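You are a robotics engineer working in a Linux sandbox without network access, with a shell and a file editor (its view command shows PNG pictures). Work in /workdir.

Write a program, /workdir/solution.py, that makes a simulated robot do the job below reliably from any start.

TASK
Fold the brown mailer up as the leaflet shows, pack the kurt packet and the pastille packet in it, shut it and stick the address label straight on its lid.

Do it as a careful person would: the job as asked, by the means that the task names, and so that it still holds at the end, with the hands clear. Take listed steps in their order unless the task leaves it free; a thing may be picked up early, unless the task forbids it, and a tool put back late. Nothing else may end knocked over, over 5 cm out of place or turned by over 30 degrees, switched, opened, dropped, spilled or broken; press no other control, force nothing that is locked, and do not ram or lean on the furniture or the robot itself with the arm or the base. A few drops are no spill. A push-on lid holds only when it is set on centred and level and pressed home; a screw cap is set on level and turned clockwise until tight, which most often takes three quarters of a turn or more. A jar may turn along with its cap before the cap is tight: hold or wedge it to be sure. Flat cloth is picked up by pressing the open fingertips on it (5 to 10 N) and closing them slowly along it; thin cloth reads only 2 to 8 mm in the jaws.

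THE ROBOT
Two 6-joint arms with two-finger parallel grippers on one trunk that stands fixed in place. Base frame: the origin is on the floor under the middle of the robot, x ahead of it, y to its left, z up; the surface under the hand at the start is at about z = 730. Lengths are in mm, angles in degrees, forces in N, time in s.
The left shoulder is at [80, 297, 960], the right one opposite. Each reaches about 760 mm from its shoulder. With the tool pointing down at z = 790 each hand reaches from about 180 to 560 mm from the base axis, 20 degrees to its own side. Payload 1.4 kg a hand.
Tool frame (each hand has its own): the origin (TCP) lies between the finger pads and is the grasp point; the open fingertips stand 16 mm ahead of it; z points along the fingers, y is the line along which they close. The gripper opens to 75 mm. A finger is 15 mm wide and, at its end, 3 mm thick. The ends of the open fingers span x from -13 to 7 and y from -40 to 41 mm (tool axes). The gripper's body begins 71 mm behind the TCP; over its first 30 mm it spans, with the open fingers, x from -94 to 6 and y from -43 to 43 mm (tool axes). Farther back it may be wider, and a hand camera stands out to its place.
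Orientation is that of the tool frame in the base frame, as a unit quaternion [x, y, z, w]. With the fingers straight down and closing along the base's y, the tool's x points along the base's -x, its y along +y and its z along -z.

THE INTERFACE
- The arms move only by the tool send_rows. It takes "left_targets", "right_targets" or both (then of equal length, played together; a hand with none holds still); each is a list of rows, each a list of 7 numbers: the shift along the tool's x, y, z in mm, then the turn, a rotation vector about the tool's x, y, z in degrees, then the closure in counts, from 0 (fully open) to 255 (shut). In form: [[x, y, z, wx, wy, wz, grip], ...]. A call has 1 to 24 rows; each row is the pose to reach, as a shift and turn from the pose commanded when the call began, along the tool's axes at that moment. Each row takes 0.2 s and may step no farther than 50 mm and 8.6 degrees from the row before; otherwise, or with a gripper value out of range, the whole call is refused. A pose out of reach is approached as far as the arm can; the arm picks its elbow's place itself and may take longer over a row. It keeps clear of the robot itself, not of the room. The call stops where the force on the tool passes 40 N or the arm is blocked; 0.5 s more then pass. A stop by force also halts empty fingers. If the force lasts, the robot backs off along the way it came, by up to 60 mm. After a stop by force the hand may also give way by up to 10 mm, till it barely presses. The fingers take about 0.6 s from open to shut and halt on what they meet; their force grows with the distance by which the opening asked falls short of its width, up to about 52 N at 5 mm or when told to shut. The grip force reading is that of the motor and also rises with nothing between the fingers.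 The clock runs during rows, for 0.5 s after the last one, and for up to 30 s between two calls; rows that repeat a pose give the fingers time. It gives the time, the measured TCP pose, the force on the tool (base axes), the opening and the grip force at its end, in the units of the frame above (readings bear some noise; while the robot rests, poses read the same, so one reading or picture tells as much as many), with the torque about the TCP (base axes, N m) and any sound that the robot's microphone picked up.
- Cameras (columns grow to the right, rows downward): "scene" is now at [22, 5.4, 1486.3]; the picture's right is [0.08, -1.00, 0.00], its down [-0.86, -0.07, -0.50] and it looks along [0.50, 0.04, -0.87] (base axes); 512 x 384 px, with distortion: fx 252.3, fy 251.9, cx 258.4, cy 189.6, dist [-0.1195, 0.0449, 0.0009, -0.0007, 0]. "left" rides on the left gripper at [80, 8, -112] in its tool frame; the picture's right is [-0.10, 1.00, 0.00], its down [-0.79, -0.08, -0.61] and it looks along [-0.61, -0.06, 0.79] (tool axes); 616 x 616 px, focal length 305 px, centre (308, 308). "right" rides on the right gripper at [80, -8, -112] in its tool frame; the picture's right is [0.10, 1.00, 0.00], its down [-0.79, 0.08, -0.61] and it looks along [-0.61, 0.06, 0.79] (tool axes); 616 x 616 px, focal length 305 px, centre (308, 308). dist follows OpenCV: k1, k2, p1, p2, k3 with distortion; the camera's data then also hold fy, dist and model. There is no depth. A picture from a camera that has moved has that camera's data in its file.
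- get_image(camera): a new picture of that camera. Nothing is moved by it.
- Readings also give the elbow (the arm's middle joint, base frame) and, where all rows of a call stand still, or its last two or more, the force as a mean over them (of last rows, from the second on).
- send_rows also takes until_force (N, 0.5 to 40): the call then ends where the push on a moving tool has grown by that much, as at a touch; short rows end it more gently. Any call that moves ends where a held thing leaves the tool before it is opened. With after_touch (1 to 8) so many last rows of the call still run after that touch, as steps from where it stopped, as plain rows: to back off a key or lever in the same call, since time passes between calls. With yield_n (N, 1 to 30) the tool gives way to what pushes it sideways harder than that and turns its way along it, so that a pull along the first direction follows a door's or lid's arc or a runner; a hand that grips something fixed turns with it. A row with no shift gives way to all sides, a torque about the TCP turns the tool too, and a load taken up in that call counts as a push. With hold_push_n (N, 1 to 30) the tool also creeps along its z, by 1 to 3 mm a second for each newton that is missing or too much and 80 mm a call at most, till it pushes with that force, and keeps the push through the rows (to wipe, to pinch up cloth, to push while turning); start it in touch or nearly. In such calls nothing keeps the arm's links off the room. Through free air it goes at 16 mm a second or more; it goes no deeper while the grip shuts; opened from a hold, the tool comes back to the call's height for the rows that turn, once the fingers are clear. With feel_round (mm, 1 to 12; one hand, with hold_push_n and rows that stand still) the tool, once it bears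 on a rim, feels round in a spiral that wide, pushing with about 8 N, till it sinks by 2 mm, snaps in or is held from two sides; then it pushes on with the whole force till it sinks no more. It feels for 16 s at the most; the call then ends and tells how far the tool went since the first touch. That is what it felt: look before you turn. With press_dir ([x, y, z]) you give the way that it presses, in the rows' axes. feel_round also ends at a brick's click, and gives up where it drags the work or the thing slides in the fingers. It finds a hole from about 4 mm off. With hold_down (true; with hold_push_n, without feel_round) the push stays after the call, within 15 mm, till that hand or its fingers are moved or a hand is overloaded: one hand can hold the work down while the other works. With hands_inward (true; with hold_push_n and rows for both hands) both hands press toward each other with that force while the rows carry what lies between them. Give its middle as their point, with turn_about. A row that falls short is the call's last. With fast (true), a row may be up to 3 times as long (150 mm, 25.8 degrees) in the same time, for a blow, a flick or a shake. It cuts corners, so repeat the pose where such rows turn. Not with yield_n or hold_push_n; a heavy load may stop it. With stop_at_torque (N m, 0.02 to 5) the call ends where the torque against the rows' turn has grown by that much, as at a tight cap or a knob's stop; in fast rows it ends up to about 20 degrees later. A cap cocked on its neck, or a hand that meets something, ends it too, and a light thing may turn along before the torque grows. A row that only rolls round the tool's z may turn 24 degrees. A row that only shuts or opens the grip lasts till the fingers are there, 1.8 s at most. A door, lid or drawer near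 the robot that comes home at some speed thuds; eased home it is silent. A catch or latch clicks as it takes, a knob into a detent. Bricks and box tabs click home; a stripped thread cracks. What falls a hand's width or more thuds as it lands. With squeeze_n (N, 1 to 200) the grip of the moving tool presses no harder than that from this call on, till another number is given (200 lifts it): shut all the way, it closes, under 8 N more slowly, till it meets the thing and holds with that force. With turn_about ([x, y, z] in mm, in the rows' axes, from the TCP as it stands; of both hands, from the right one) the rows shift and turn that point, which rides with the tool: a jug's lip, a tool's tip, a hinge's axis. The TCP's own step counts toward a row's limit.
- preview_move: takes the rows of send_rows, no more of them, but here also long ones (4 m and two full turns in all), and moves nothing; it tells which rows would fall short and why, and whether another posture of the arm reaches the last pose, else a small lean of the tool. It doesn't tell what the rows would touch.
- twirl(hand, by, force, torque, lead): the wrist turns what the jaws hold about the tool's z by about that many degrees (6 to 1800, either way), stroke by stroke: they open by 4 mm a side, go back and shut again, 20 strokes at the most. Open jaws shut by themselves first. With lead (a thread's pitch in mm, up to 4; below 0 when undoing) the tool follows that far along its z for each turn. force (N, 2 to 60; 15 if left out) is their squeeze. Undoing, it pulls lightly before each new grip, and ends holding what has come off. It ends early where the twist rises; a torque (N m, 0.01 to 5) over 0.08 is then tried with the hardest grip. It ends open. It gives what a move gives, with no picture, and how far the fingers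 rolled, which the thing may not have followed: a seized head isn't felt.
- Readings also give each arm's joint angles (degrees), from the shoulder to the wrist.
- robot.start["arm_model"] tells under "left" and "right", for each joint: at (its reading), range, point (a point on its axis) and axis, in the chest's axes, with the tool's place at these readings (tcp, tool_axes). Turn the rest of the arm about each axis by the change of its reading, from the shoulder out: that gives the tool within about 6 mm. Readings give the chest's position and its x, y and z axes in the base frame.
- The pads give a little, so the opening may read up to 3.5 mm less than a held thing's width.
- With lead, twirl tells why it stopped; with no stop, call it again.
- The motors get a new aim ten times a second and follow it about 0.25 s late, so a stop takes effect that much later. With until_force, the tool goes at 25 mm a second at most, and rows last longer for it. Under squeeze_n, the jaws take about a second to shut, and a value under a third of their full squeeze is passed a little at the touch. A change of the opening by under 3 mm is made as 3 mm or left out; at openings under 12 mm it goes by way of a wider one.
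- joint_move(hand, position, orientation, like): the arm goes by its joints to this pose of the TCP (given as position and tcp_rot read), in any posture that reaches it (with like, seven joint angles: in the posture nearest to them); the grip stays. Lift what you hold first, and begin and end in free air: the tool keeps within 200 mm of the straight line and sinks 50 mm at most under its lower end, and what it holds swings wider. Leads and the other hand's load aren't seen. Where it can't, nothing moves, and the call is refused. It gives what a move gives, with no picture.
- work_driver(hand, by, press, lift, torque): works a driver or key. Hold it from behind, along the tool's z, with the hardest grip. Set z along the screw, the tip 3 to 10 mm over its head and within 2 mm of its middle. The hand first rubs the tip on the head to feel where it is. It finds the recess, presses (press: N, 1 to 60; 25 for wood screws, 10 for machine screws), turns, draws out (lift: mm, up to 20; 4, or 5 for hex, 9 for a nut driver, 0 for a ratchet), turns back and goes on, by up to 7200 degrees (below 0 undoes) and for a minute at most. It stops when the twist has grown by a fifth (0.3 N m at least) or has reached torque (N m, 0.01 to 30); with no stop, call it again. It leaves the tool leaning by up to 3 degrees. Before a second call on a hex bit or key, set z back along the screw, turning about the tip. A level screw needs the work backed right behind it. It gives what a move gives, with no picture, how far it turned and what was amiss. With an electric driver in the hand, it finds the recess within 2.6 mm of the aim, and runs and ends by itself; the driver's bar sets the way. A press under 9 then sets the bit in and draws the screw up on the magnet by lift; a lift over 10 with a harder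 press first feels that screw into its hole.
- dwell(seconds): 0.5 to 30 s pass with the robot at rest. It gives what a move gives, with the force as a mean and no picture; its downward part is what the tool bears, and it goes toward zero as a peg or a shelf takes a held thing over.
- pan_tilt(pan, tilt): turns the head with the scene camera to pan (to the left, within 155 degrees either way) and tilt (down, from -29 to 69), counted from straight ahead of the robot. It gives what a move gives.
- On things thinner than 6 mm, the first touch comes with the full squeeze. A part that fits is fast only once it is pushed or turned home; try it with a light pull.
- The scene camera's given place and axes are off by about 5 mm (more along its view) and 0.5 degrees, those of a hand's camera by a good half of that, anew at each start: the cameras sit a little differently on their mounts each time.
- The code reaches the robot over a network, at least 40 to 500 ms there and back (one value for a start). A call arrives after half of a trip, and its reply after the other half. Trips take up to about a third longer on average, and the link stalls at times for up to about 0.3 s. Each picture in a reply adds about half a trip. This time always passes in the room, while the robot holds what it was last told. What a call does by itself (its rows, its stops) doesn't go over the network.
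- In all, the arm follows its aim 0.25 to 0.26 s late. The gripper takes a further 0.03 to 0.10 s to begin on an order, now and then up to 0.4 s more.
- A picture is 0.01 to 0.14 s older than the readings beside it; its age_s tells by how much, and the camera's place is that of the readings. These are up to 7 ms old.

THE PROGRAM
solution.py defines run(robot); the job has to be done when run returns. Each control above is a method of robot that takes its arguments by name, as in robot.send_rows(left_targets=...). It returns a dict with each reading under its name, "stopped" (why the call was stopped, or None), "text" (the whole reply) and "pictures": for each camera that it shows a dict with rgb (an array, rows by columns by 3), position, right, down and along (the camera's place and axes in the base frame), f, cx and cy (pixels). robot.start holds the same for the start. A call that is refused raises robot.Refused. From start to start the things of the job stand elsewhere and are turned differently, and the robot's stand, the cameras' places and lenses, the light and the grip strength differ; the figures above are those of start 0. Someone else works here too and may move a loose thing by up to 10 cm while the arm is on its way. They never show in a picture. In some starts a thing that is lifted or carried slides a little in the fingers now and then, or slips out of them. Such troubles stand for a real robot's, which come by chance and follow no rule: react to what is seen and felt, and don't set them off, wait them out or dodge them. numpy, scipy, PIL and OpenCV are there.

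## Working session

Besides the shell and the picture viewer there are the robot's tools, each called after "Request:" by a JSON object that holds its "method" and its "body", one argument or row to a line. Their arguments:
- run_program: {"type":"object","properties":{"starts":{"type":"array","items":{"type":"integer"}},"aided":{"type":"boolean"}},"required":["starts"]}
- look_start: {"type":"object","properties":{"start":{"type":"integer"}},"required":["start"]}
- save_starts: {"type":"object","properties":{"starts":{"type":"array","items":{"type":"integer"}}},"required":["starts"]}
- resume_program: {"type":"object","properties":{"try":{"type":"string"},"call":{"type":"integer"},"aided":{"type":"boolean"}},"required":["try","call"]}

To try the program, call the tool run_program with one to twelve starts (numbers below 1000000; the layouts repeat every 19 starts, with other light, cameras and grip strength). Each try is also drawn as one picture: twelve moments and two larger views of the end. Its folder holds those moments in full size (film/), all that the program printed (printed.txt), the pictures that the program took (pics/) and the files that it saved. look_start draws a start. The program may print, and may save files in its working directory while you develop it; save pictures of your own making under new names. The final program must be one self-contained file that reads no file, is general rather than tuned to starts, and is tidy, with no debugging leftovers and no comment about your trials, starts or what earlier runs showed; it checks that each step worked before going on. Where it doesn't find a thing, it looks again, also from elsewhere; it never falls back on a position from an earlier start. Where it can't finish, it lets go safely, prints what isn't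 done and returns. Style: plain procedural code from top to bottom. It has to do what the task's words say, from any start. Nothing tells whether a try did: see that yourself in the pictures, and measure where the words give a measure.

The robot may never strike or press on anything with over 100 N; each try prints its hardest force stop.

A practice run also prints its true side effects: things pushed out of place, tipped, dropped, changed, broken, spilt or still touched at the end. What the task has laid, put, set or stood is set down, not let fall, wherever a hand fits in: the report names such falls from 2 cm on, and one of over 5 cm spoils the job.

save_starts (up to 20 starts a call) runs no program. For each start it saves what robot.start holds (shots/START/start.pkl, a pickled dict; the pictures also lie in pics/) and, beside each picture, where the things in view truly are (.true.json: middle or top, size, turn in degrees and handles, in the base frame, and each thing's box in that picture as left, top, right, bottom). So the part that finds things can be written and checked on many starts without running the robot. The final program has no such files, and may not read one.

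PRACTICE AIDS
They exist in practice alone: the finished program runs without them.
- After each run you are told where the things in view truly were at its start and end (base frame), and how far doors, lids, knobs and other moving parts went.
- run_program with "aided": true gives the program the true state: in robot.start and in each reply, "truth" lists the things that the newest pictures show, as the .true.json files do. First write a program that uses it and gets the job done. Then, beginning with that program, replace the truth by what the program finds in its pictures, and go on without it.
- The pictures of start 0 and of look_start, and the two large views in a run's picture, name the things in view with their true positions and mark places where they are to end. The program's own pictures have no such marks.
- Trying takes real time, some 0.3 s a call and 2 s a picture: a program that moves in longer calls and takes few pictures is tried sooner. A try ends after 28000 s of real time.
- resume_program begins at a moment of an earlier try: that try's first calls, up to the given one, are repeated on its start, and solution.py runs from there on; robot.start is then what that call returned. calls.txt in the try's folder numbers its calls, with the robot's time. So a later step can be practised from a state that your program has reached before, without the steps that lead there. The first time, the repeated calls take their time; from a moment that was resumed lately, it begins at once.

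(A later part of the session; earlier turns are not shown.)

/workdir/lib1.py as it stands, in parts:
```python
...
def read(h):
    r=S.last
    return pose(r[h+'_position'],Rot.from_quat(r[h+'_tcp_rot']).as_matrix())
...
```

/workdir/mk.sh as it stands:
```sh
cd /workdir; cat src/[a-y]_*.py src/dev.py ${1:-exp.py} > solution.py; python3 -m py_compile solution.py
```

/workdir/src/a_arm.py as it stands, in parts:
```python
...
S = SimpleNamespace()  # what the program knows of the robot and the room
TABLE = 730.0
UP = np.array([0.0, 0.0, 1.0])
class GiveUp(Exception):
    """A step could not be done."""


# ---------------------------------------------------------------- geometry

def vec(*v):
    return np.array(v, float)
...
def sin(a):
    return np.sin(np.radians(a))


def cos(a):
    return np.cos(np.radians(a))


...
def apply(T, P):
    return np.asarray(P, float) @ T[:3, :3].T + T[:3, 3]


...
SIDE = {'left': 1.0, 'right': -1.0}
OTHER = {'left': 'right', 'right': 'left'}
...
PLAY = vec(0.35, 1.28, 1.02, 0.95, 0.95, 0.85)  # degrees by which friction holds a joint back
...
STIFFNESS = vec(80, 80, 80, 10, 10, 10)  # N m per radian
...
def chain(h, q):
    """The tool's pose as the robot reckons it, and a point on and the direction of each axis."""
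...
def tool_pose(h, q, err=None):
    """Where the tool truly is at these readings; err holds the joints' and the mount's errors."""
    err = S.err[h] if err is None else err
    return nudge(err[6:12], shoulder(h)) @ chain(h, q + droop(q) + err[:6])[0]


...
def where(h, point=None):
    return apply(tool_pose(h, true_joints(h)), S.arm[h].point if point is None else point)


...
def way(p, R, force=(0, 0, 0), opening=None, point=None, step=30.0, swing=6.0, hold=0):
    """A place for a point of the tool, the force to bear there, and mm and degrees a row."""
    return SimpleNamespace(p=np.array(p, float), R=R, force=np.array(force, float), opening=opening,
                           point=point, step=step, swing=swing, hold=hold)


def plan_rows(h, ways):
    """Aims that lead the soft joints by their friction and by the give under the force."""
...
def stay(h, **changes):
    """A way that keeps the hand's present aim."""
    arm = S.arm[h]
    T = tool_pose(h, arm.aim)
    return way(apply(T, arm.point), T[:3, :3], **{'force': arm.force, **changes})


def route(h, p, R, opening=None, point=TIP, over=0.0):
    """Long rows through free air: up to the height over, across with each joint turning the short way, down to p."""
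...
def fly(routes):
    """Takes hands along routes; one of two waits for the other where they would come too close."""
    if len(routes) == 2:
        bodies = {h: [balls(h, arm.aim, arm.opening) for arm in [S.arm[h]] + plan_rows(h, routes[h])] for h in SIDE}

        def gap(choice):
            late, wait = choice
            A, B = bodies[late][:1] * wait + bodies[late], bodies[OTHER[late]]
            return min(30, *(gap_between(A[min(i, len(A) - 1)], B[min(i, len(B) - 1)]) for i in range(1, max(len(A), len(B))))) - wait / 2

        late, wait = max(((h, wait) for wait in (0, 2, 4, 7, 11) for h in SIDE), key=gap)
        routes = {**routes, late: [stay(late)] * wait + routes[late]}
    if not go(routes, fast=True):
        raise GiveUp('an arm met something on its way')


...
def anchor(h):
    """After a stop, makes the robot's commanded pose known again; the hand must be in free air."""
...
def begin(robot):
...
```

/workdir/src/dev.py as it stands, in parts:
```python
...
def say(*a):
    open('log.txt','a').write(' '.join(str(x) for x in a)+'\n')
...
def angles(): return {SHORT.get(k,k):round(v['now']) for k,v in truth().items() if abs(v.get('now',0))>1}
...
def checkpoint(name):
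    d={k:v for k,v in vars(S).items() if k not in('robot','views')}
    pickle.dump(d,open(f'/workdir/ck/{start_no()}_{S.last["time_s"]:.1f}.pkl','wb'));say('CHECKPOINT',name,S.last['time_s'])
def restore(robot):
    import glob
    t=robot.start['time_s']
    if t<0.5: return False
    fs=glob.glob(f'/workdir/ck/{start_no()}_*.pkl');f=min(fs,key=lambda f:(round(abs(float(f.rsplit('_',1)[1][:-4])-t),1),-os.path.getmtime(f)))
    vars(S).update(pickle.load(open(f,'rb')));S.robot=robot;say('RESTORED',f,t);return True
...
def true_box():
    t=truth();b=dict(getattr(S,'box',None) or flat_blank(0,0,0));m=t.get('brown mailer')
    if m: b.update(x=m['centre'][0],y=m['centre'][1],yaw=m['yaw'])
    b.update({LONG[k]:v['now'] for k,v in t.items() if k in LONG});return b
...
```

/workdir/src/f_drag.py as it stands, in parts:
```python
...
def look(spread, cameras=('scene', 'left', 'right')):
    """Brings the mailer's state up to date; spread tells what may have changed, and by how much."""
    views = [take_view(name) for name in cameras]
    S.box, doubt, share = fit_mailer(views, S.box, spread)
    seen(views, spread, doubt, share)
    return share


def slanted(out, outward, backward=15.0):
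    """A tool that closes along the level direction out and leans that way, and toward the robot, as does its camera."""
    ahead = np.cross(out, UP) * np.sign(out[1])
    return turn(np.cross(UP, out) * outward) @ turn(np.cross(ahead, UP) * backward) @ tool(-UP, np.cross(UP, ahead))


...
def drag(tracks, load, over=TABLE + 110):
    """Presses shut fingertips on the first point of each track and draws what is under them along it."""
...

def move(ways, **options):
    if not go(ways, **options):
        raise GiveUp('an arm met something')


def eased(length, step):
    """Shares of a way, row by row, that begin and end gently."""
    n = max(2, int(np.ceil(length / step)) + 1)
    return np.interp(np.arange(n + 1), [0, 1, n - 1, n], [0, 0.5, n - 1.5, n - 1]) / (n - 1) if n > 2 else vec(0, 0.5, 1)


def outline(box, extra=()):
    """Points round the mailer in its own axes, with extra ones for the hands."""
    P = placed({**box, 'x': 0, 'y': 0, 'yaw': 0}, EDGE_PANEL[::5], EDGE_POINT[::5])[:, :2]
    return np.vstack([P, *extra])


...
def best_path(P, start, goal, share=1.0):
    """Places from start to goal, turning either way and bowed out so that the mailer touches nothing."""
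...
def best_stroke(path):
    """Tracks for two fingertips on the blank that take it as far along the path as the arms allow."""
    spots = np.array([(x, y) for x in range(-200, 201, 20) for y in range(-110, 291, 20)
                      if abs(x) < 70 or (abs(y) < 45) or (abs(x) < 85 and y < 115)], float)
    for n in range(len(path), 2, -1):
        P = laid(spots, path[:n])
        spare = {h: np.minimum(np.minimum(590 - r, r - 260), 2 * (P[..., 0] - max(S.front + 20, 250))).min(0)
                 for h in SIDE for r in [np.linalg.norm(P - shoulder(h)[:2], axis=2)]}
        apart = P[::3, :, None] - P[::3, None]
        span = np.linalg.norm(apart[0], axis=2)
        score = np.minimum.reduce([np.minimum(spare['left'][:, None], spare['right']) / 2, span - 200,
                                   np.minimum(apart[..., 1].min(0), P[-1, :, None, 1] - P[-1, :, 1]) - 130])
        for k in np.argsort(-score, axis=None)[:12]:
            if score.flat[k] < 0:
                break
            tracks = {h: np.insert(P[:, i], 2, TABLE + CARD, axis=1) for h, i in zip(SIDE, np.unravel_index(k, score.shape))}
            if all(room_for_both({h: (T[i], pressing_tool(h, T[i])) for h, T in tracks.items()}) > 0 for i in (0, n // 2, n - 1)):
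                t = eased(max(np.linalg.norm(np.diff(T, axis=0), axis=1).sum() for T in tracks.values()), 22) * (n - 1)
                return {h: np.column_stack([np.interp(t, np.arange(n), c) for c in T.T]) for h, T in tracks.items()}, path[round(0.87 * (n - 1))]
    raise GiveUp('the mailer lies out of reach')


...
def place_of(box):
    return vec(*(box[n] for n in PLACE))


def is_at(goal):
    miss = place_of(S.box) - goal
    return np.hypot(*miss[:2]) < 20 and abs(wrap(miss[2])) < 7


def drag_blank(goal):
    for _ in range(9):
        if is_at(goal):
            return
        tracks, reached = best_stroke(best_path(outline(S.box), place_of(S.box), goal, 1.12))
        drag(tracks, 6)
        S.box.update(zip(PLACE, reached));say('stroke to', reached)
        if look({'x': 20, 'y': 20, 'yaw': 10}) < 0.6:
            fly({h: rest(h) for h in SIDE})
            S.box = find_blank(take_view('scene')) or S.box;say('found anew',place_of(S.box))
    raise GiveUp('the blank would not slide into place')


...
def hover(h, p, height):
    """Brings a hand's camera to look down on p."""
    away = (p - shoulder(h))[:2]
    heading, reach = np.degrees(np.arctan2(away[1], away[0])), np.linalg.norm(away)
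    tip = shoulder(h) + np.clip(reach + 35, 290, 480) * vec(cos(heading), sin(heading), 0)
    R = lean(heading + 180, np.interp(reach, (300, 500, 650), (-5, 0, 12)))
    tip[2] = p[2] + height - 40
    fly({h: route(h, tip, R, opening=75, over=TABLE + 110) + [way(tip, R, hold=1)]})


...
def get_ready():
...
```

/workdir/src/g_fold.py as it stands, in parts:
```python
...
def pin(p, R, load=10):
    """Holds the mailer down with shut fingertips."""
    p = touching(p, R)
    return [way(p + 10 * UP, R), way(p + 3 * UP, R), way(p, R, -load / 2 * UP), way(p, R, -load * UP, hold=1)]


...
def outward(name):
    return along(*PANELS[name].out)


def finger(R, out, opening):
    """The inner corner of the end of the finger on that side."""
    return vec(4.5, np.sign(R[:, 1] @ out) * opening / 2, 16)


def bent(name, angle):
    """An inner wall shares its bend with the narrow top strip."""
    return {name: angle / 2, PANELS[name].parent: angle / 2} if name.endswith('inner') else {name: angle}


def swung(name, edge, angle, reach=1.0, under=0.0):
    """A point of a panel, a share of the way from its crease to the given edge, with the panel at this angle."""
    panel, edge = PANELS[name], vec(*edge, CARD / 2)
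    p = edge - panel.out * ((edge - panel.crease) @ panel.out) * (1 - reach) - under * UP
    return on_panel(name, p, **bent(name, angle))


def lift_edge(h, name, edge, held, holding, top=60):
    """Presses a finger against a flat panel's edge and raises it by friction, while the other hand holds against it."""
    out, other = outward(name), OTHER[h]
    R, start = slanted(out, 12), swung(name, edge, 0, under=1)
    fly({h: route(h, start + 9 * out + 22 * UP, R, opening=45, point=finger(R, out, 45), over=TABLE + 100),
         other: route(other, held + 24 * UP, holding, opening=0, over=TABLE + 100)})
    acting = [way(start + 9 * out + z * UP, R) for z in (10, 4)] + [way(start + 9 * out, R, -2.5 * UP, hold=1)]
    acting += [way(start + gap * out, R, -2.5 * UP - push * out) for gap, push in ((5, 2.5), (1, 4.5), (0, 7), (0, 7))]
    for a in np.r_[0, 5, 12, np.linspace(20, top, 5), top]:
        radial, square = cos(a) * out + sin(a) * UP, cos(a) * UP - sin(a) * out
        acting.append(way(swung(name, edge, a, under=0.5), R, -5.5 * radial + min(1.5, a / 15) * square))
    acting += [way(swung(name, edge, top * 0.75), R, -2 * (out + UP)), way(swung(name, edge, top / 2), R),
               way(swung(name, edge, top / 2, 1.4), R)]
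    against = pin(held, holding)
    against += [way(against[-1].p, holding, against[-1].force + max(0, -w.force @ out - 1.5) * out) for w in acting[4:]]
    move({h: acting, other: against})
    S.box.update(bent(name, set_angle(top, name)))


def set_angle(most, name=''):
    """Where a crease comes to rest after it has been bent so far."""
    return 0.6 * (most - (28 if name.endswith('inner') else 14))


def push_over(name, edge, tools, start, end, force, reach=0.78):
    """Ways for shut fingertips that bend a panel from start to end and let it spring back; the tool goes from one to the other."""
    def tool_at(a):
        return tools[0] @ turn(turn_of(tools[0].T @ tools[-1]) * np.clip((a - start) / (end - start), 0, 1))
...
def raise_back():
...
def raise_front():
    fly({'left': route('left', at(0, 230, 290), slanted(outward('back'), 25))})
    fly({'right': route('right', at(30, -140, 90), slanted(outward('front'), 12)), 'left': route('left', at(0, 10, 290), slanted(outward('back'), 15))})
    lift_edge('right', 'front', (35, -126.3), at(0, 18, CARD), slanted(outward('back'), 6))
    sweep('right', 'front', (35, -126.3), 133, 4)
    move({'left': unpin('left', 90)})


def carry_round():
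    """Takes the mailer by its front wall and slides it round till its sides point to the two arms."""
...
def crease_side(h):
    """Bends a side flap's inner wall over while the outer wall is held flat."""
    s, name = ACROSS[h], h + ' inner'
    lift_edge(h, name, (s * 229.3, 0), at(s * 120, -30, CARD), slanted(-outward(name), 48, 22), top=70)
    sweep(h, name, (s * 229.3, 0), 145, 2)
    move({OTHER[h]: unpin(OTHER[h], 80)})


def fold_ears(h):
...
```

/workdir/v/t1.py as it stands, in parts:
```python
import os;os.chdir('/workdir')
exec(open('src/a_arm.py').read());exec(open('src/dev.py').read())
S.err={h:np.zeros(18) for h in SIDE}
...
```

View /workdir/runs/030_start41/film.png

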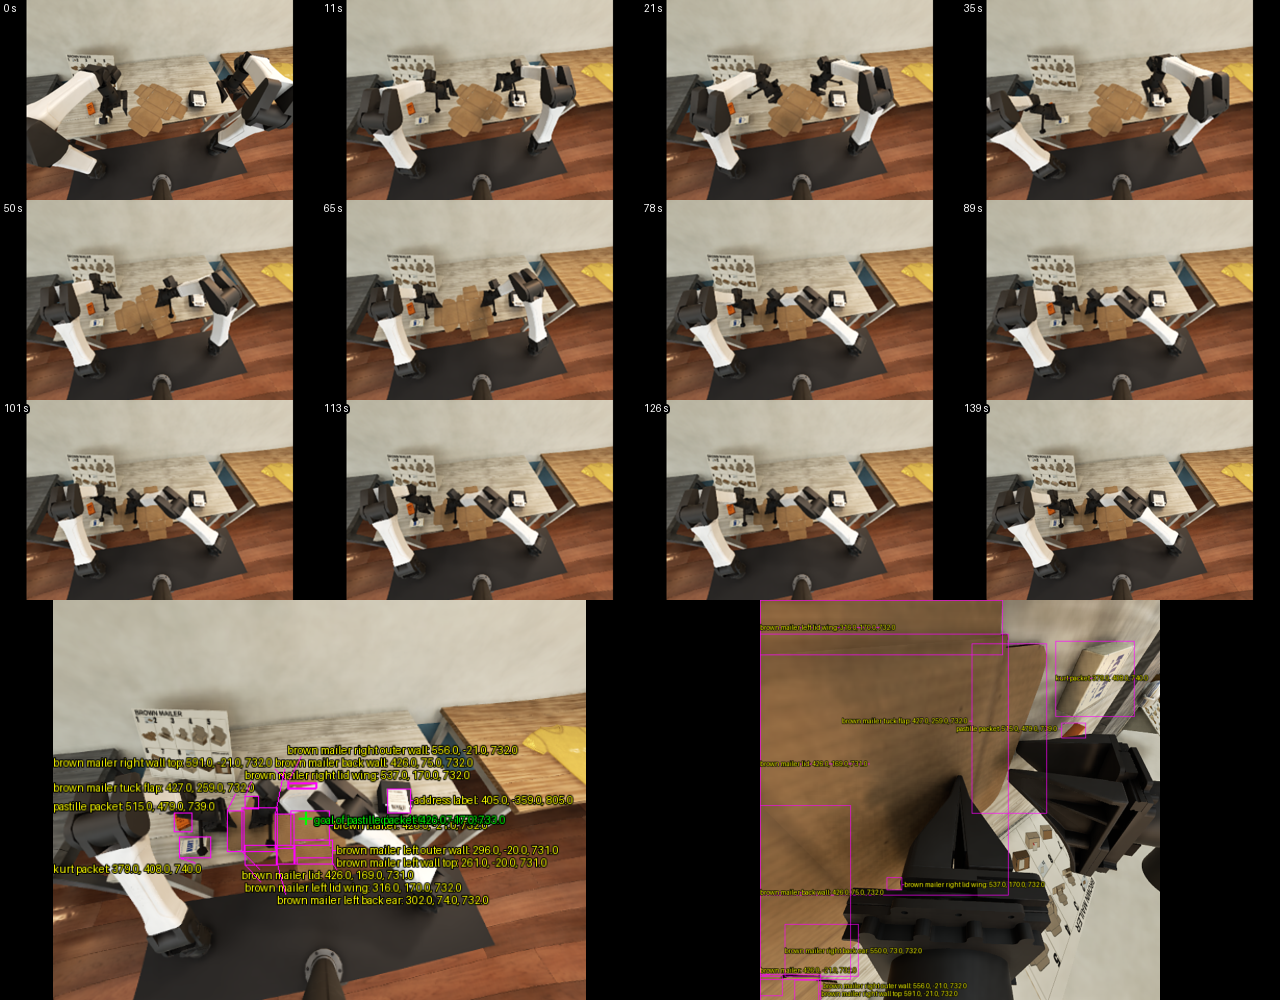

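```bash
cd /workdir && cat v/mock.py | head -70; cat v/load.py; cat runs/029_start56/calls.txt | tail -4
```

```text
# smoke test: runs solution.py against an ideal robot that shows stale pictures; catches crashes only
import sys,pickle,numpy as np,os,copy
start=sys.argv[1];t0=float(sys.argv[2]) if len(sys.argv)>2 else 0
os.makedirs(f'/tmp/mock_start{start}',exist_ok=True);os.chdir(f'/tmp/mock_start{start}');os.system('rm -f log.txt')
G={};exec(compile(open('/workdir/solution.py').read(),'solution.py','exec'),G);S=G['S']
class R:
    class Refused(Exception): pass
    def __init__(s):
        s.start=pickle.load(open(f'/workdir/shots/{int(start)%19}/start.pkl','rb'));s.start['time_s']=t0;s.start.setdefault('truth',[]);s.t=t0;s.n=0;s.pics=0;s.T=None
    def reply(s):
        r=dict(s.start);r.update(text='',stopped=None,time_s=round(s.t,1));s.n+=1
        for h,T in s.T.items():
            r[h+'_joint angles']=np.insert(G['plain_joints'](h,T),2,0).tolist();r[h+'_gripper_width']=s.w[h]
        return r
    def init(s):
        if s.T is None: s.T={h:S.arm[h].sent for h in G['SIDE']};s.w={h:S.arm[h].opening for h in G['SIDE']}
    def send_rows(s,left_targets=None,right_targets=None,**o):
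        s.init()
        for h,rows in(('left',left_targets),('right',right_targets)):
            if rows:
                assert len(rows)<=24;r=np.array(rows[-1],float);s.T[h]=s.T[h]@G['pose'](r[:3],G['turn'](r[3:6]));s.w[h]=max(3,75*(1-r[6]/255));n=len(rows)
        s.t+=.2*n+.7;return s.reply()
    def get_image(s,camera):
        s.init();s.t+=.15;s.pics+=1;p=dict(s.start['pictures'][camera])
        if camera!='scene':
            C=s.T[camera]@S.mount[camera];p.update(position=C[:3,3],right=C[:3,0],down=C[:3,1],along=C[:3,2])
        return {'pictures':{camera:p}}
    def joint_move(s,**k): s.t+=1.2;return s.reply()
    def dwell(s,seconds): s.init();s.t+=seconds;return s.reply()
    def pan_tilt(s,**k): s.t+=1;return s.reply()
def fit(views,box,spread): return dict(box),{n:0.5 for n in spread},1.0
G['fit_mailer_real']=G['fit_mailer']
_fb=G['find_blank']
def fb(v):
    b=_fb(v);G['fit_mailer']=fit;return b
G['find_blank']=fb
if t0: G['fit_mailer']=fit
G['true_box']=lambda:dict(S.box)
_ft=G['find_thing']
def ft(view,name,floor=730,near=None):
    if name in getattr(S,'things',{}) and S.things[name]: return S.things[name]
    t=pickle.load(open('/workdir/v/layouts.pkl','rb'))[int(start)%19][name.replace('label','address label')]
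    return G['SimpleNamespace'](top=np.r_[t['centre'][:2],730+G['LOOKS'][name].height],yaw=t['yaw'])
G['find_thing']=ft
G['calibrate']=lambda views,box:(box,[1])
G['checkpoint']=lambda name:None
r=R();G['run'](r);print('mock ok: %.0f s, %d calls, %d pictures'%(r.t-t0,r.n,r.pics));os.system('grep -aE "beyond|GAVE" log.txt | head -%s'%os.environ.get('N',8))
import os,glob,sys;os.chdir('/workdir')
for _f in sorted(glob.glob('src/[a-y]_*.py'))+['src/dev.py']: exec(compile(open(_f).read(),_f,'exec'))
say=print
29 42.1 s send_rows
30 42.2 s get_image
31 45.6 s send_rows
32 50.0 s send_rows
```

```bash
cd /workdir && cp exp.py exp_trial.py && cat > /tmp/e56.py <<'EOF'
TAU=np.radians(PLAY)*STIFFNESS
def blur(h,q):
    T,P,axes=chain(h,q);J=np.vstack([np.cross(axes,T[:3,3]-P).T/1000,axes.T]);K=np.linalg.inv(J.T)[:3]
    return np.linalg.norm(K*TAU),np.linalg.norm(abs(K)@TAU)
_go=go
def go(ways,**o):
    if not o and getattr(S,'ndrag',0)<9 and len(ways)==2:
        S.ndrag=getattr(S,'ndrag',0)+1
        for h in ways:
            rows=plan_rows(h,ways[h])
            for i in range(0,len(rows),3):
                r=rows[i];say(h,i+1,apply(tool_pose(h,r.aim),r.point),r.aim,'blur %.0f %.0f'%blur(h,r.aim),r.force)
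        raise GiveUp('x')
    return _go(ways,**o)
def run(robot):
    begin(robot)
    try: get_ready()
    except GiveUp as e: say('GAVE UP',e)
EOF
sh mk.sh /tmp/e56.py; python3 v/mock.py 56; cut -c1-200 /tmp/mock_start56/log.txt
```

```text
GAVE UP x
mock ok: 39 s, 14 calls, 17 pictures
shares [1]
places [410. -15.  -4.] [430.  35. -90.]
park pastille packet [337. 253. 748.] [430. 410. 748.]
left 1 [561.8  83.8 746.5] [12.1 53.5 92.2 -7.8 63.2 33. ] blur 11 16 [0. 0. 0.]
left 4 [561.8  83.8 736.5] [12.1 55.1 92.  -9.1 63.2 33. ] blur 11 16 [ 0.  0. -6.]
left 7 [534.8  85.6 736.4] [12.  52.8 95.1 -5.6 60.8 30.8] blur 11 16 [-2.4  0.1 -6. ]
left 10 [478.4  86.2 736.2] [ 12.5  49.2 100.6   1.8  56.6  26.4] blur 11 15 [-2.4 -0.  -6. ]
left 13 [425.4  85.3 736.2] [ 14.3  42.2 116.5  -8.1  57.5  28.3] blur 10 14 [-2.4 -0.1 -6. ]
left 16 [382.6  84.5 736.1] [ 16.1  37.7 126.9 -13.9  57.9  29.6] blur 10 14 [-2.4 -0.  -6. ]
left 19 [353.7  83.9 736. ] [ 17.1  36.2 129.8 -11.7  56.4  28.4] blur 10 14 [-2.4 -0.1 -6. ]
left 22 [338.7  81.6 736. ] [ 18.   35.6 131.1 -10.8  55.8  28.2] blur 10 14 [-2.1 -0.7 -6. ]
left 25 [337.2  80.9 735.9] [ 18.2  35.6 131.2 -10.8  55.8  28.3] blur 10 14 [-0.9 -0.4 -6. ]
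left 28 [337.2  80.9 750.9] [ 18.2  32.3 131.3  -7.6  55.8  28.3] blur 10 14 [0. 0. 0.]
left 31 [337.2  80.9 830.9] [ 18.2  17.3 128.   10.8  55.8  28.3] blur 10 16 [0. 0. 0.]
right 1 [330.8 -52.7 745.9] [ 23.2  34.2 130.2 -10.5  57.4  33.3] blur 10 14 [0. 0. 0.]
right 4 [330.8 -52.7 735.9] [ 23.2  36.4 130.1 -12.5  57.4  33.3] blur 10 14 [ 0.  0. -6.]
right 7 [332.  -89.8 735.9] [ 16.8  35.1 132.1  -9.5  54.9  26.3] blur 10 14 [ 0.1 -2.4 -6. ]
right 10 [ 350.1 -149.1  736. ] [  5.6  34.9 131.1  -3.3  52.1  14.9] blur 10 14 [ 1.1 -2.2 -6. ]
right 13 [ 387.9 -180.2  736.2] [ -0.3  36.8 126.6  -2.8  51.5  11.7] blur 10 13 [ 2.2 -1.  -6. ]
right 16 [ 440.7 -177.4  736.2] [  0.2  43.2 112.3   4.3  51.7  12.5] blur 10 14 [ 2.3  0.6 -6. ]
right 19 [ 500.  -140.7  736.3] [ 5.1 49.6 99.6  3.2 54.6 20.5] blur 11 15 [ 1.9  1.5 -6. ]
right 22 [554.5 -77.3 736.5] [12.9 54.6 92.5 -8.3 63.1 33.1] blur 11 16 [ 1.4  2.  -6. ]
right 25 [562.4 -65.  736.5] [14.4 55.8 90.7 -9.4 64.7 34.9] blur 11 16 [ 1.3  2.  -6. ]
right 28 [562.4 -65.  751.5] [14.4 53.5 90.9 -7.4 64.7 34.9] blur 11 16 [0. 0. 0.]
right 31 [562.4 -65.  831.5] [14.4 43.2 89.   4.9 64.7 34.9] blur 12 17 [0. 0. 0.]
GAVE UP x
```

View /workdir/runs/029_start56/film.png

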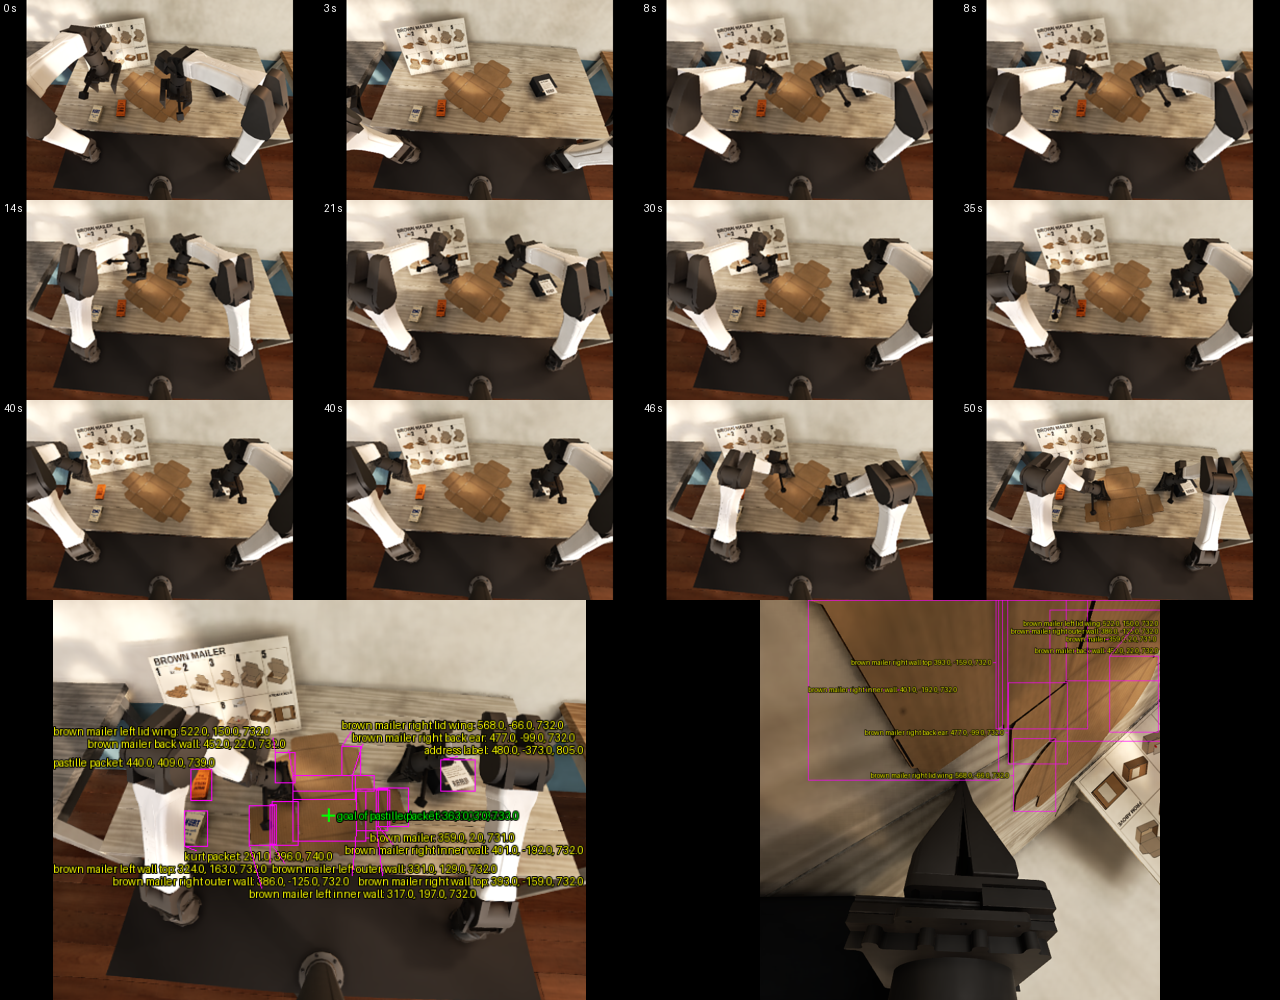

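```bash
cd /workdir && python3 - <<'EOF'
import re
p='src/g_fold.py';s=open(p).read()
a=s.index('def lift_edge');b=s.index('def set_angle')
s=s[:a]+'''def lift_edge(h, name, edge, held, holding, top=60):
    """Presses a finger against a flat panel's edge and raises it by friction, while the other hand holds against it."""
    out, other = outward(name), OTHER[h]
    R, start = slanted(out, 12), swung(name, edge, 0, under=1)
    fly({h: route(h, start + 8 * out + 22 * UP, R, opening=45, point=finger(R, out, 45), over=TABLE + 100),
         other: route(other, held + 24 * UP, holding, opening=0, over=TABLE + 100)})
    against = pin(held, holding)
    for attempt in range(4):
        beside = start + (8 + attempt % 2 * 5) * out
        move({h: [way(beside + z * UP, R) for z in (10, 4)] + [way(beside, R, -3 * UP, hold=1)], other: against})
        floor = np.clip(where(h)[2] - start[2], -5, 5) * UP
        acting = [way(start + floor + gap * out, R, -1.8 * UP - push * out) for gap, push in ((4, 3), (1, 5.5), (0, 8), (0, 8), (0, 7))]
        for a in np.r_[0, 0, 2, 5, 9, 14, np.linspace(21, top, 6), top]:
            radial, square = cos(a) * out + sin(a) * UP, cos(a) * UP - sin(a) * out
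            acting.append(way(swung(name, edge, a, under=0.5) + floor, R, -6 * radial + min(1.8, a / 8) * square))
        against = [way(against[-1].p, holding, -10 * UP)]
        move({h: acting, other: [way(against[0].p, holding, -10 * UP + max(0, -w.force @ out - 2) * out) for w in acting]})
        raised = (where(h) - acting[-1].p) @ radial > -11;say('  lift',name,'floor',floor[2].round(1),'radial',((where(h) - acting[-1].p) @ radial).round(1),angles())
        move({h: [way(swung(name, edge, top * 0.8), R, -2 * radial), way(swung(name, edge, top / 2), R),
                  way(swung(name, edge, top / 2, 1.4), R)], other: against})
        if raised:
            S.box.update(bent(name, set_angle(top, name)))
            return
    raise GiveUp('the %s of the mailer would not lift' % name)


'''+s[b:]
open(p,'w').write(s)
p='src/f_drag.py';s=open(p).read()
s=s.replace('''for x in range(-200, 201, 20) for y in range(-110, 291, 20)
                      if abs(x) < 70 or (abs(y) < 45) or (abs(x) < 85 and y < 115)], float)''','''for x in range(-180, 181, 20) for y in range(-80, 261, 20)
                      if abs(x) < 50 or abs(y) < 30 or (abs(x) < 110 and abs(y) < 90)], float)''')
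s=s.replace('''        spare = {h: np.minimum(np.minimum(590 - r, r - 260), 2 * (P[..., 0] - max(S.front + 20, 250))).min(0)
''','''        length = np.linalg.norm(np.diff(P, axis=0), axis=2).sum(0)
        spare = {h: np.minimum.reduce([590 - r, r - 260, 2 * (P[..., 0] - max(S.front + 20, 250)), 0 * r + 4 * (190 - length)]).min(0)
''')
s=s.replace('''def move(ways, **options):
    if not go(ways, **options):
        raise GiveUp('an arm met something')
''','''def move(ways, **options):
    if not go(ways, **options):
        raise Stopped('an arm met something')


def recover():
    """Takes both hands up into free air after a stop."""
    for _ in range(3):
        if go({h: way(stay(h).p + max(20, TABLE + 130 - stay(h).p[2]) * UP, stay(h).R, step=25) for h in SIDE}):
            break
    for h in list(S.unsure):
        anchor(h)
''')
s=s.replace('''    for _ in range(9):
        if is_at(goal):
            return
        tracks, reached = best_stroke(best_path(outline(S.box), place_of(S.box), goal, 1.12))
        drag(tracks, 6)
''','''    for _ in range(12):
        if is_at(goal):
            return
        tracks, reached = best_stroke(best_path(outline(S.box), place_of(S.box), goal, 1.12))
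        try:
            drag(tracks, 6)
        except Stopped:
            recover()
''')
open(p,'w').write(s)
p='src/a_arm.py';s=open(p).read()
s=s.replace('''    """A step could not be done."""
''','''    """A step could not be done."""


class Stopped(GiveUp):
    """The robot ended a move by itself."""
''').replace("raise GiveUp('an arm met something on its way')","raise Stopped('an arm met something on its way')")
open(p,'w').write(s)
EOF
cat > exp_steps.py <<'EOF'
P4={'x':4,'y':4,'yaw':2}
def chk(spread,**least):
    move({h:stay(h,hold=1) for h in SIDE});look({**P4,**spread});t=true_box()
    for n,v in least.items():
        if t[n.replace('_',' ')]<v: raise GiveUp('truth says '+n)
def s_back(): raise_back();chk({'back':12,'lid':12,'tuck':12},back=50)
def s_front(): raise_front();chk({'front':12,'back':4,'lid':4},front=50)
def s_carry(): carry_round();chk({'x':12,'y':12,'yaw':6,'front':6,'back':4,'lid':4,'tuck':4})
def side(h): crease_side(h);chk({h+' top':12,h+' inner':12,h+' outer':4})
def ears(h): fold_ears(h);chk({h+' front ear':15,h+' back ear':15,'front':5,'back':5,'lid':4})
STEPS=[('ready',get_ready),('back',s_back),('front',s_front),('carry',s_carry),('sideR',lambda:side('right')),('sideL',lambda:side('left')),('earsR',lambda:ears('right')),('earsL',lambda:ears('left'))]
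TRACE={}
def work():
    for k,(name,f) in enumerate(STEPS):
        if k<getattr(S,'stage',0): continue
        S.trace=TRACE.get(name,99 if k else 0)
        f();S.stage=k+1;checkpoint(name)
def run(robot):
    begin(robot);restore(robot)
    try: work()
    except GiveUp as e: say('GAVE UP',e)
EOF
cp exp_steps.py exp.py; sh mk.sh; for s in 56 21 24 27; do python3 v/mock.py $s | tail -3; grep -c stroke /tmp/mock_start$s/log.txt; done
```

```text
mock ok: 198 s, 75 calls, 44 pictures
2
mock ok: 224 s, 82 calls, 52 pictures
4
mock ok: 203 s, 77 calls, 43 pictures
1
beyond reach left [537.5 348.7 840. ] [-5.8 74.3 13.5 91.4 90.   0. ]
beyond reach left [537.5 348.7 838. ] [-5.8 74.5 13.5 91.2 90.   0. ]
mock ok: 215 s, 81 calls, 46 pictures
2
```

```bash
cd /workdir && sed -i 's/np.clip(reach + 35, 290, 480)/np.clip(reach + 35, 290, 450)/; s/np.interp(reach, (300, 500, 650), (-5, 0, 12))/np.interp(reach, (300, 430, 650), (-5, 2, 18))/' src/f_drag.py && sh mk.sh && python3 v/mock.py 27 | tail -3
```

```text
mock ok: 213 s, 81 calls, 46 pictures
```

Request:
{"method": "run_program", "body": {
  "starts": [56,29,24],
  "aided": true
}}

```text
start 56: the program ran to its end; ended at 102 s after 61 calls; force stops 0; side effects: kp box lid is still touched; picture: runs/031_start56/film.png
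truly, at the start (base frame, mm): brown mailer middle [443.0, 67.0, 731.0], turned -123.0 degrees; kurt packet middle [291.0, 396.0, 740.0], turned -94.0 degrees; brown mailer inside top [446.0, 65.0, 733.0], turned -123.0 degrees; pastille packet middle [337.0, 253.0, 739.0], turned 94.0 degrees; address label middle [480.0, -373.0, 805.0], turned -71.0 degrees; brown mailer right front ear middle [296.0, 15.0, 731.0], turned to -0.0 degrees (shut 90.0, open 0.0); brown mailer right inner wall middle [333.0, -99.0, 731.0], turned to 0.0 degrees (shut 90.0, open 0.0); brown mailer right wall top middle [352.0, -71.0, 731.0], turned to 0.0 degrees (shut 90.0, open 0.0); brown mailer right outer wall middle [371.0, -42.0, 731.0], turned to 0.0 degrees (shut 90.0, open 0.0); brown mailer front wall middle [363.0, 119.0, 731.0], turned to 0.0 degrees (shut 90.0, open 0.0); brown mailer right back ear middle [453.0, -88.0, 731.0], turned to 0.0 degrees (shut 90.0, open 0.0); brown mailer left front ear middle [432.0, 222.0, 731.0], turned to -0.0 degrees (shut 90.0, open 0.0); brown mailer back wall middle [522.0, 14.0, 731.0], turned to -0.0 degrees (shut 90.0, open 0.0); brown mailer left outer wall middle [514.0, 175.0, 731.0], turned to 0.0 degrees (shut 90.0, open 0.0); brown mailer left wall top middle [533.0, 204.0, 731.0], turned to 0.0 degrees (shut 90.0, open 0.0); brown mailer right lid wing middle [541.0, -130.0, 731.0], turned to 0.0 degrees (shut 90.0, open 0.0)
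truly, at the end (base frame, mm): brown mailer middle [404.0, -8.0, 732.0], turned -8.0 degrees; kurt packet middle [291.0, 396.0, 740.0], turned -94.0 degrees; brown mailer inside top [404.0, -4.0, 733.0], turned -8.0 degrees; pastille packet middle [440.0, 410.0, 739.0], turned 97.0 degrees; address label middle [480.0, -373.0, 805.0], turned -71.0 degrees; brown mailer lid middle [430.0, 180.0, 731.0], turned to 0.0 degrees (shut 90.0, open 0.0); brown mailer tuck flap middle [442.0, 269.0, 732.0], turned to 0.1 degrees (shut 90.0, open 0.0); brown mailer right lid wing middle [540.0, 166.0, 732.0], turned to 0.3 degrees (shut 90.0, open 0.0); brown mailer left lid wing middle [321.0, 196.0, 732.0], turned to 0.3 degrees (shut 90.0, open 0.0); brown mailer back wall middle [417.0, 87.0, 732.0], turned to -0.0 degrees (shut 90.0, open 0.0); brown mailer right back ear middle [539.0, 68.0, 732.0], turned to 0.3 degrees (shut 90.0, open 0.0); brown mailer left back ear middle [294.0, 102.0, 732.0], turned to 0.2 degrees (shut 90.0, open 0.0); brown mailer right outer wall middle [533.0, -26.0, 732.0], turned to 0.0 degrees (shut 90.0, open 0.0); brown mailer left outer wall middle [275.0, 10.0, 732.0], turned to 0.1 degrees (shut 90.0, open 0.0); brown mailer right wall top middle [567.0, -31.0, 732.0], turned to 0.3 degrees (shut 90.0, open 0.0); brown mailer left wall top middle [241.0, 14.0, 732.0], turned to -0.0 degrees (shut 90.0, open 0.0)
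truly, parts that move: brown mailer right front ear turns from 90 (shut) to 0 (open) degrees: -0 at the start, -0 to 0.2 on the way, 0.2 at the end; brown mailer right inner wall turns from 90 (shut) to 0 (open) degrees: 0 at the start, 0 to 0.1 on the way, 0.1 at the end; brown mailer right wall top turns from 90 (shut) to 0 (open) degrees: 0 at the start, 0 to 0.6 on the way, 0.3 at the end; brown mailer right outer wall turns from 90 (shut) to 0 (open) degrees: 0 at the start, 0 to 0 on the way, 0 at the end; brown mailer front wall turns from 90 (shut) to 0 (open) degrees: 0 at the start, 0 to 0.3 on the way, 0.3 at the end; brown mailer right back ear turns from 90 (shut) to 0 (open) degrees: 0 at the start, 0 to 0.4 on the way, 0.3 at the end; brown mailer left front ear turns from 90 (shut) to 0 (open) degrees: -0 at the start, -0 to 0.1 on the way, 0.1 at the end; brown mailer back wall turns from 90 (shut) to 0 (open) degrees: -0 at the start, -0.1 to -0 on the way, -0 at the end

start 29: the program ran to its end; ended at 97 s after 55 calls; force stops 0; side effects: kp box lid is still touched; picture: runs/031_start29/film.png
truly, at the start (base frame, mm): brown mailer middle [356.0, 103.0, 731.0], turned -91.0 degrees; kurt packet middle [402.0, 444.0, 740.0], turned -34.0 degrees; brown mailer inside top [360.0, 103.0, 733.0], turned -91.0 degrees; pastille packet middle [514.0, 293.0, 739.0], turned 78.0 degrees; address label middle [439.0, -247.0, 805.0], turned -73.0 degrees; brown mailer left inner wall middle [360.0, 302.0, 731.0], turned to 0.0 degrees (shut 90.0, open 0.0); brown mailer right front ear middle [259.0, -19.0, 731.0], turned to -0.0 degrees (shut 90.0, open 0.0); brown mailer left wall top middle [359.0, 268.0, 731.0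], turned to 0.0 degrees (shut 90.0, open 0.0); brown mailer left outer wall middle [359.0, 233.0, 731.0], turned to 0.0 degrees (shut 90.0, open 0.0); brown mailer right outer wall middle [353.0, -27.0, 731.0], turned to 0.0 degrees (shut 90.0, open 0.0); brown mailer front wall middle [260.0, 105.0, 731.0], turned to 0.0 degrees (shut 90.0, open 0.0); brown mailer right wall top middle [352.0, -62.0, 731.0], turned to 0.0 degrees (shut 90.0, open 0.0); brown mailer left front ear middle [264.0, 228.0, 731.0], turned to -0.0 degrees (shut 90.0, open 0.0); brown mailer right inner wall middle [351.0, -96.0, 731.0], turned to 0.0 degrees (shut 90.0, open 0.0); brown mailer left back ear middle [453.0, 224.0, 731.0], turned to 0.0 degrees (shut 90.0, open 0.0); brown mailer right back ear middle [447.0, -23.0, 731.0], turned to 0.0 degrees (shut 90.0, open 0.0)
truly, at the end (base frame, mm): brown mailer middle [405.0, 64.0, 732.0], turned -8.0 degrees; kurt packet middle [393.0, 516.0, 740.0], turned -34.0 degrees; brown mailer inside top [406.0, 68.0, 733.0], turned -8.0 degrees; pastille packet middle [549.0, 427.0, 739.0], turned 80.0 degrees; address label middle [439.0, -247.0, 805.0], turned -73.0 degrees; brown mailer lid middle [432.0, 252.0, 731.0], turned to 0.0 degrees (shut 90.0, open 0.0); brown mailer tuck flap middle [445.0, 341.0, 732.0], turned to 0.2 degrees (shut 90.0, open 0.0); brown mailer back wall middle [419.0, 159.0, 732.0], turned to -0.0 degrees (shut 90.0, open 0.0); brown mailer right lid wing middle [542.0, 238.0, 732.0], turned to 0.5 degrees (shut 90.0, open 0.0); brown mailer left lid wing middle [323.0, 269.0, 732.0], turned to 0.4 degrees (shut 90.0, open 0.0); brown mailer right back ear middle [541.0, 140.0, 732.0], turned to 0.4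 degrees (shut 90.0, open 0.0); brown mailer left back ear middle [296.0, 175.0, 732.0], turned to 0.4 degrees (shut 90.0, open 0.0); brown mailer right outer wall middle [534.0, 46.0, 732.0], turned to 0.0 degrees (shut 90.0, open 0.0); brown mailer left outer wall middle [277.0, 83.0, 732.0], turned to 0.0 degrees (shut 90.0, open 0.0); brown mailer right wall top middle [568.0, 41.0, 732.0], turned to 0.2 degrees (shut 90.0, open 0.0); brown mailer left wall top middle [242.0, 88.0, 732.0], turned to -0.0 degrees (shut 90.0, open 0.0)
truly, parts that move: brown mailer left inner wall turns from 90 (shut) to 0 (open) degrees: 0 at the start, 0 to 0 on the way, -0 at the end; brown mailer right front ear turns from 90 (shut) to 0 (open) degrees: -0 at the start, -0 to 0.3 on the way, 0.3 at the end; brown mailer left wall top turns from 90 (shut) to 0 (open) degrees: 0 at the start, 0 to 0 on the way, -0 at the end; brown mailer left outer wall turns from 90 (shut) to 0 (open) degrees: 0 at the start, 0 to 0.1 on the way, 0 at the end; brown mailer right outer wall turns from 90 (shut) to 0 (open) degrees: 0 at the start, 0 to 0.1 on the way, 0 at the end; brown mailer front wall turns from 90 (shut) to 0 (open) degrees: 0 at the start, 0 to 0.1 on the way, 0 at the end; brown mailer right wall top turns from 90 (shut) to 0 (open) degrees: 0 at the start, 0 to 0.2 on the way, 0.2 at the end; brown mailer left front ear turns from 90 (shut) to 0 (open) degrees: -0 at the start, -0 to 0.2 on the way, 0.2 at the end

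start 24: the program ran to its end; ended at 114 s after 69 calls; force stops 0; side effects: kp box lid is still touched; picture: runs/031_start24/film.png
truly, at the start (base frame, mm): brown mailer middle [429.0, 91.0, 731.0], turned -55.0 degrees; kurt packet middle [376.0, 366.0, 740.0], turned 24.0 degrees; brown mailer inside top [432.0, 94.0, 733.0], turned -55.0 degrees; pastille packet middle [571.0, 498.0, 739.0], turned 169.0 degrees; address label middle [495.0, -280.0, 805.0], turned -128.0 degrees; brown mailer left inner wall middle [314.0, 254.0, 731.0], turned to 0.0 degrees (shut 90.0, open 0.0); brown mailer left wall top middle [334.0, 226.0, 731.0], turned to 0.0 degrees (shut 90.0, open 0.0); brown mailer left outer wall middle [354.0, 198.0, 731.0], turned to 0.0 degrees (shut 90.0, open 0.0); brown mailer left front ear middle [280.0, 138.0, 731.0], turned to -0.0 degrees (shut 90.0, open 0.0); brown mailer front wall middle [351.0, 37.0, 731.0], turned to 0.0 degrees (shut 90.0, open 0.0); brown mailer left back ear middle [434.0, 247.0, 731.0], turned to 0.0 degrees (shut 90.0, open 0.0); brown mailer right front ear middle [423.0, -64.0, 731.0], turned to -0.0 degrees (shut 90.0, open 0.0); brown mailer left lid wing middle [521.0, 292.0, 731.0], turned to 0.0 degrees (shut 90.0, open 0.0); brown mailer back wall middle [507.0, 147.0, 731.0], turned to -0.0 degrees (shut 90.0, open 0.0); brown mailer right outer wall middle [503.0, -15.0, 731.0], turned to 0.0 degrees (shut 90.0, open 0.0); brown mailer right wall top middle [524.0, -43.0, 731.0], turned to 0.0 degrees (shut 90.0, open 0.0)
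truly, at the end (base frame, mm): brown mailer middle [418.0, -16.0, 732.0], turned -7.0 degrees; kurt packet middle [429.0, 413.0, 740.0], turned 22.0 degrees; brown mailer inside top [418.0, -12.0, 733.0], turned -7.0 degrees; pastille packet middle [508.0, 505.0, 739.0], turned 165.0 degrees; address label middle [495.0, -280.0, 805.0], turned -128.0 degrees; brown mailer lid middle [440.0, 173.0, 731.0], turned to -0.0 degrees (shut 90.0, open 0.0); brown mailer tuck flap middle [450.0, 262.0, 731.0], turned to 0.0 degrees (shut 90.0, open 0.0); brown mailer left lid wing middle [330.0, 187.0, 732.0], turned to 0.3 degrees (shut 90.0, open 0.0); brown mailer back wall middle [429.0, 79.0, 731.0], turned to -0.0 degrees (shut 90.0, open 0.0); brown mailer right lid wing middle [550.0, 161.0, 732.0], turned to 0.4 degrees (shut 90.0, open 0.0); brown mailer left back ear middle [306.0, 92.0, 732.0], turned to 0.2 degrees (shut 90.0, open 0.0); brown mailer right back ear middle [551.0, 64.0, 732.0], turned to 0.4 degrees (shut 90.0, open 0.0); brown mailer left outer wall middle [289.0, -1.0, 732.0], turned to 0.0 degrees (shut 90.0, open 0.0); brown mailer right outer wall middle [547.0, -31.0, 732.0], turned to 0.0 degrees (shut 90.0, open 0.0); brown mailer left wall top middle [254.0, 3.0, 732.0], turned to -0.1 degrees (shut 90.0, open 0.0); brown mailer right wall top middle [581.0, -35.0, 732.0], turned to 0.2 degrees (shut 90.0, open 0.0)
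truly, parts that move: brown mailer left inner wall turns from 90 (shut) to 0 (open) degrees: 0 at the start, 0 to 0 on the way, 0 at the end; brown mailer left wall top turns from 90 (shut) to 0 (open) degrees: 0 at the start, -0.1 to 0 on the way, -0.1 at the end; brown mailer left outer wall turns from 90 (shut) to 0 (open) degrees: 0 at the start, 0 to 0.1 on the way, 0 at the end; brown mailer left front ear turns from 90 (shut) to 0 (open) degrees: -0 at the start, -0 to 0.1 on the way, 0.1 at the end; brown mailer front wall turns from 90 (shut) to 0 (open) degrees: 0 at the start, 0 to 0.2 on the way, 0 at the end; brown mailer left back ear turns from 90 (shut) to 0 (open) degrees: 0 at the start, 0 to 0.3 on the way, 0.2 at the end; brown mailer right front ear turns from 90 (shut) to 0 (open) degrees: -0 at the start, -0 to 0.1 on the way, 0.1 at the end; brown mailer left lid wing turns from 90 (shut) to 0 (open) degrees: 0 at the start, 0 to 0.3 on the way, 0.3 at the end
```

```bash
cd /workdir && for s in 56 29 24; do grep -aE "lift|LOOK|stroke|anew|GAVE|CHECK|TEXT" runs/031_start$s/log.txt | cut -c1-170; sed -n '/CHECKPOINT ready/,$p' runs/031_start$s/log.txt | grep -a row | head -3 | cut -c1-200; done
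```

```text
stroke to [364.2 -33.  -51. ]
  LOOK 1 t58 share 0.84 x 374±0.2(372) y 1±0.2(-2) yaw -64±0.1(-64)
stroke to [407.8 -15.2  -5.2]
  LOOK 2 t67 share 0.87 x 407±0.3(403) y -3±0.2(-5) yaw -14±0.1(-14)
stroke to [409.9 -14.8  -4.2]
  LOOK 3 t75 share 0.96 x 408±0.2(403) y -7±0.2(-9) yaw -8±0.1(-8)
CHECKPOINT ready 74.9
  lift tuck floor -0.3 radial -19.7 {}
  lift tuck floor -0.4 radial -19.3 {}
  lift tuck floor -0.3 radial -17.7 {}
  TEXT 101.9 ['stopped in row 5 (right hand): the arm was blocked; the commanded pose is now the measured one']
GAVE UP an arm met something
    row99 t80.2 l aim[  0 316   0] off[-3  0  0] w44 r aim[  0 216   6] off[-3  1  5] w0 box [404, -9, 732] -8.0 {}
    row99 t84.5 l aim[  0 280  50] off[-12 -26  -8] w44 r aim[  0 216   6] off[-4  5  7] w0 box [404, -8, 732] -8.0 {}
    row99 t85.7 l aim[  0 320  41] off[ 5 -3  3] w44 r aim[  0 216   6] off[-3  4  6] w0 box [404, -8, 732] -8.0 {}
stroke to [393.3  60.1 -13.9]
  LOOK 1 t68 share 0.25 x 427±1.5(389) y 72±0.5(76) yaw -17±0.4(-27)
found anew [389.1  76.8 -27.1]
stroke to [409.6  60.3  -4.5]
  LOOK 2 t82 share 0.97 x 406±0.2(404) y 68±0.2(69) yaw -13±0.1(-13)
stroke to [409.9  60.1  -4.2]
  LOOK 3 t90 share 0.96 x 407±0.2(405) y 62±0.2(63) yaw -8±0.1(-8)
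CHECKPOINT ready 89.7
  TEXT 96.5 ['stopped in row 7 (right hand): the arm was blocked; the commanded pose is now the measured one']
GAVE UP an arm met something
  TEXT 96.5 ['stopped in row 7 (right hand): the arm was blocked; the commanded pose is now the measured one']
    row99 t96.5 l aim[ -4 319   0] off[0 0 0] w44 r aim[ -1 213   9] off[0 0 0] w0 box [405, 64, 732] -8.0 {}
stroke to [410.1 -13.1  -5. ]
  LOOK 1 t76 share 0.73 x 397±0.2(403) y 13±0.2(5) yaw -15±0.1(-16)
stroke to [409.7 -14.5  -4.2]
  LOOK 2 t83 share 0.77 x 412±0.3(417) y -9±0.1(-16) yaw -6±0.1(-7)
CHECKPOINT ready 82.8
  lift tuck floor -0.4 radial -20.3 {}
  lift tuck floor -0.4 radial -19.4 {}
  lift tuck floor -0.3 radial -19.6 {}
  lift tuck floor -0.1 radial -19.6 {}
GAVE UP the tuck of the mailer would not lift
    row99 t88.0 l aim[  0 316   0] off[-4  2  0] w44 r aim[  0 216   6] off[-3  2  3] w0 box [417, -16, 732] -7.0 {}
    row99 t92.2 l aim[  0 280  50] off[-15 -24  -9] w45 r aim[  0 216   6] off[-4  7  4] w0 box [418, -16, 732] -7.0 {}
    row99 t93.4 l aim[  0 320  41] off[ 2 -5  0] w45 r aim[  0 216   6] off[-3  5  4] w0 box [418, -16, 732] -7.0 {}
```

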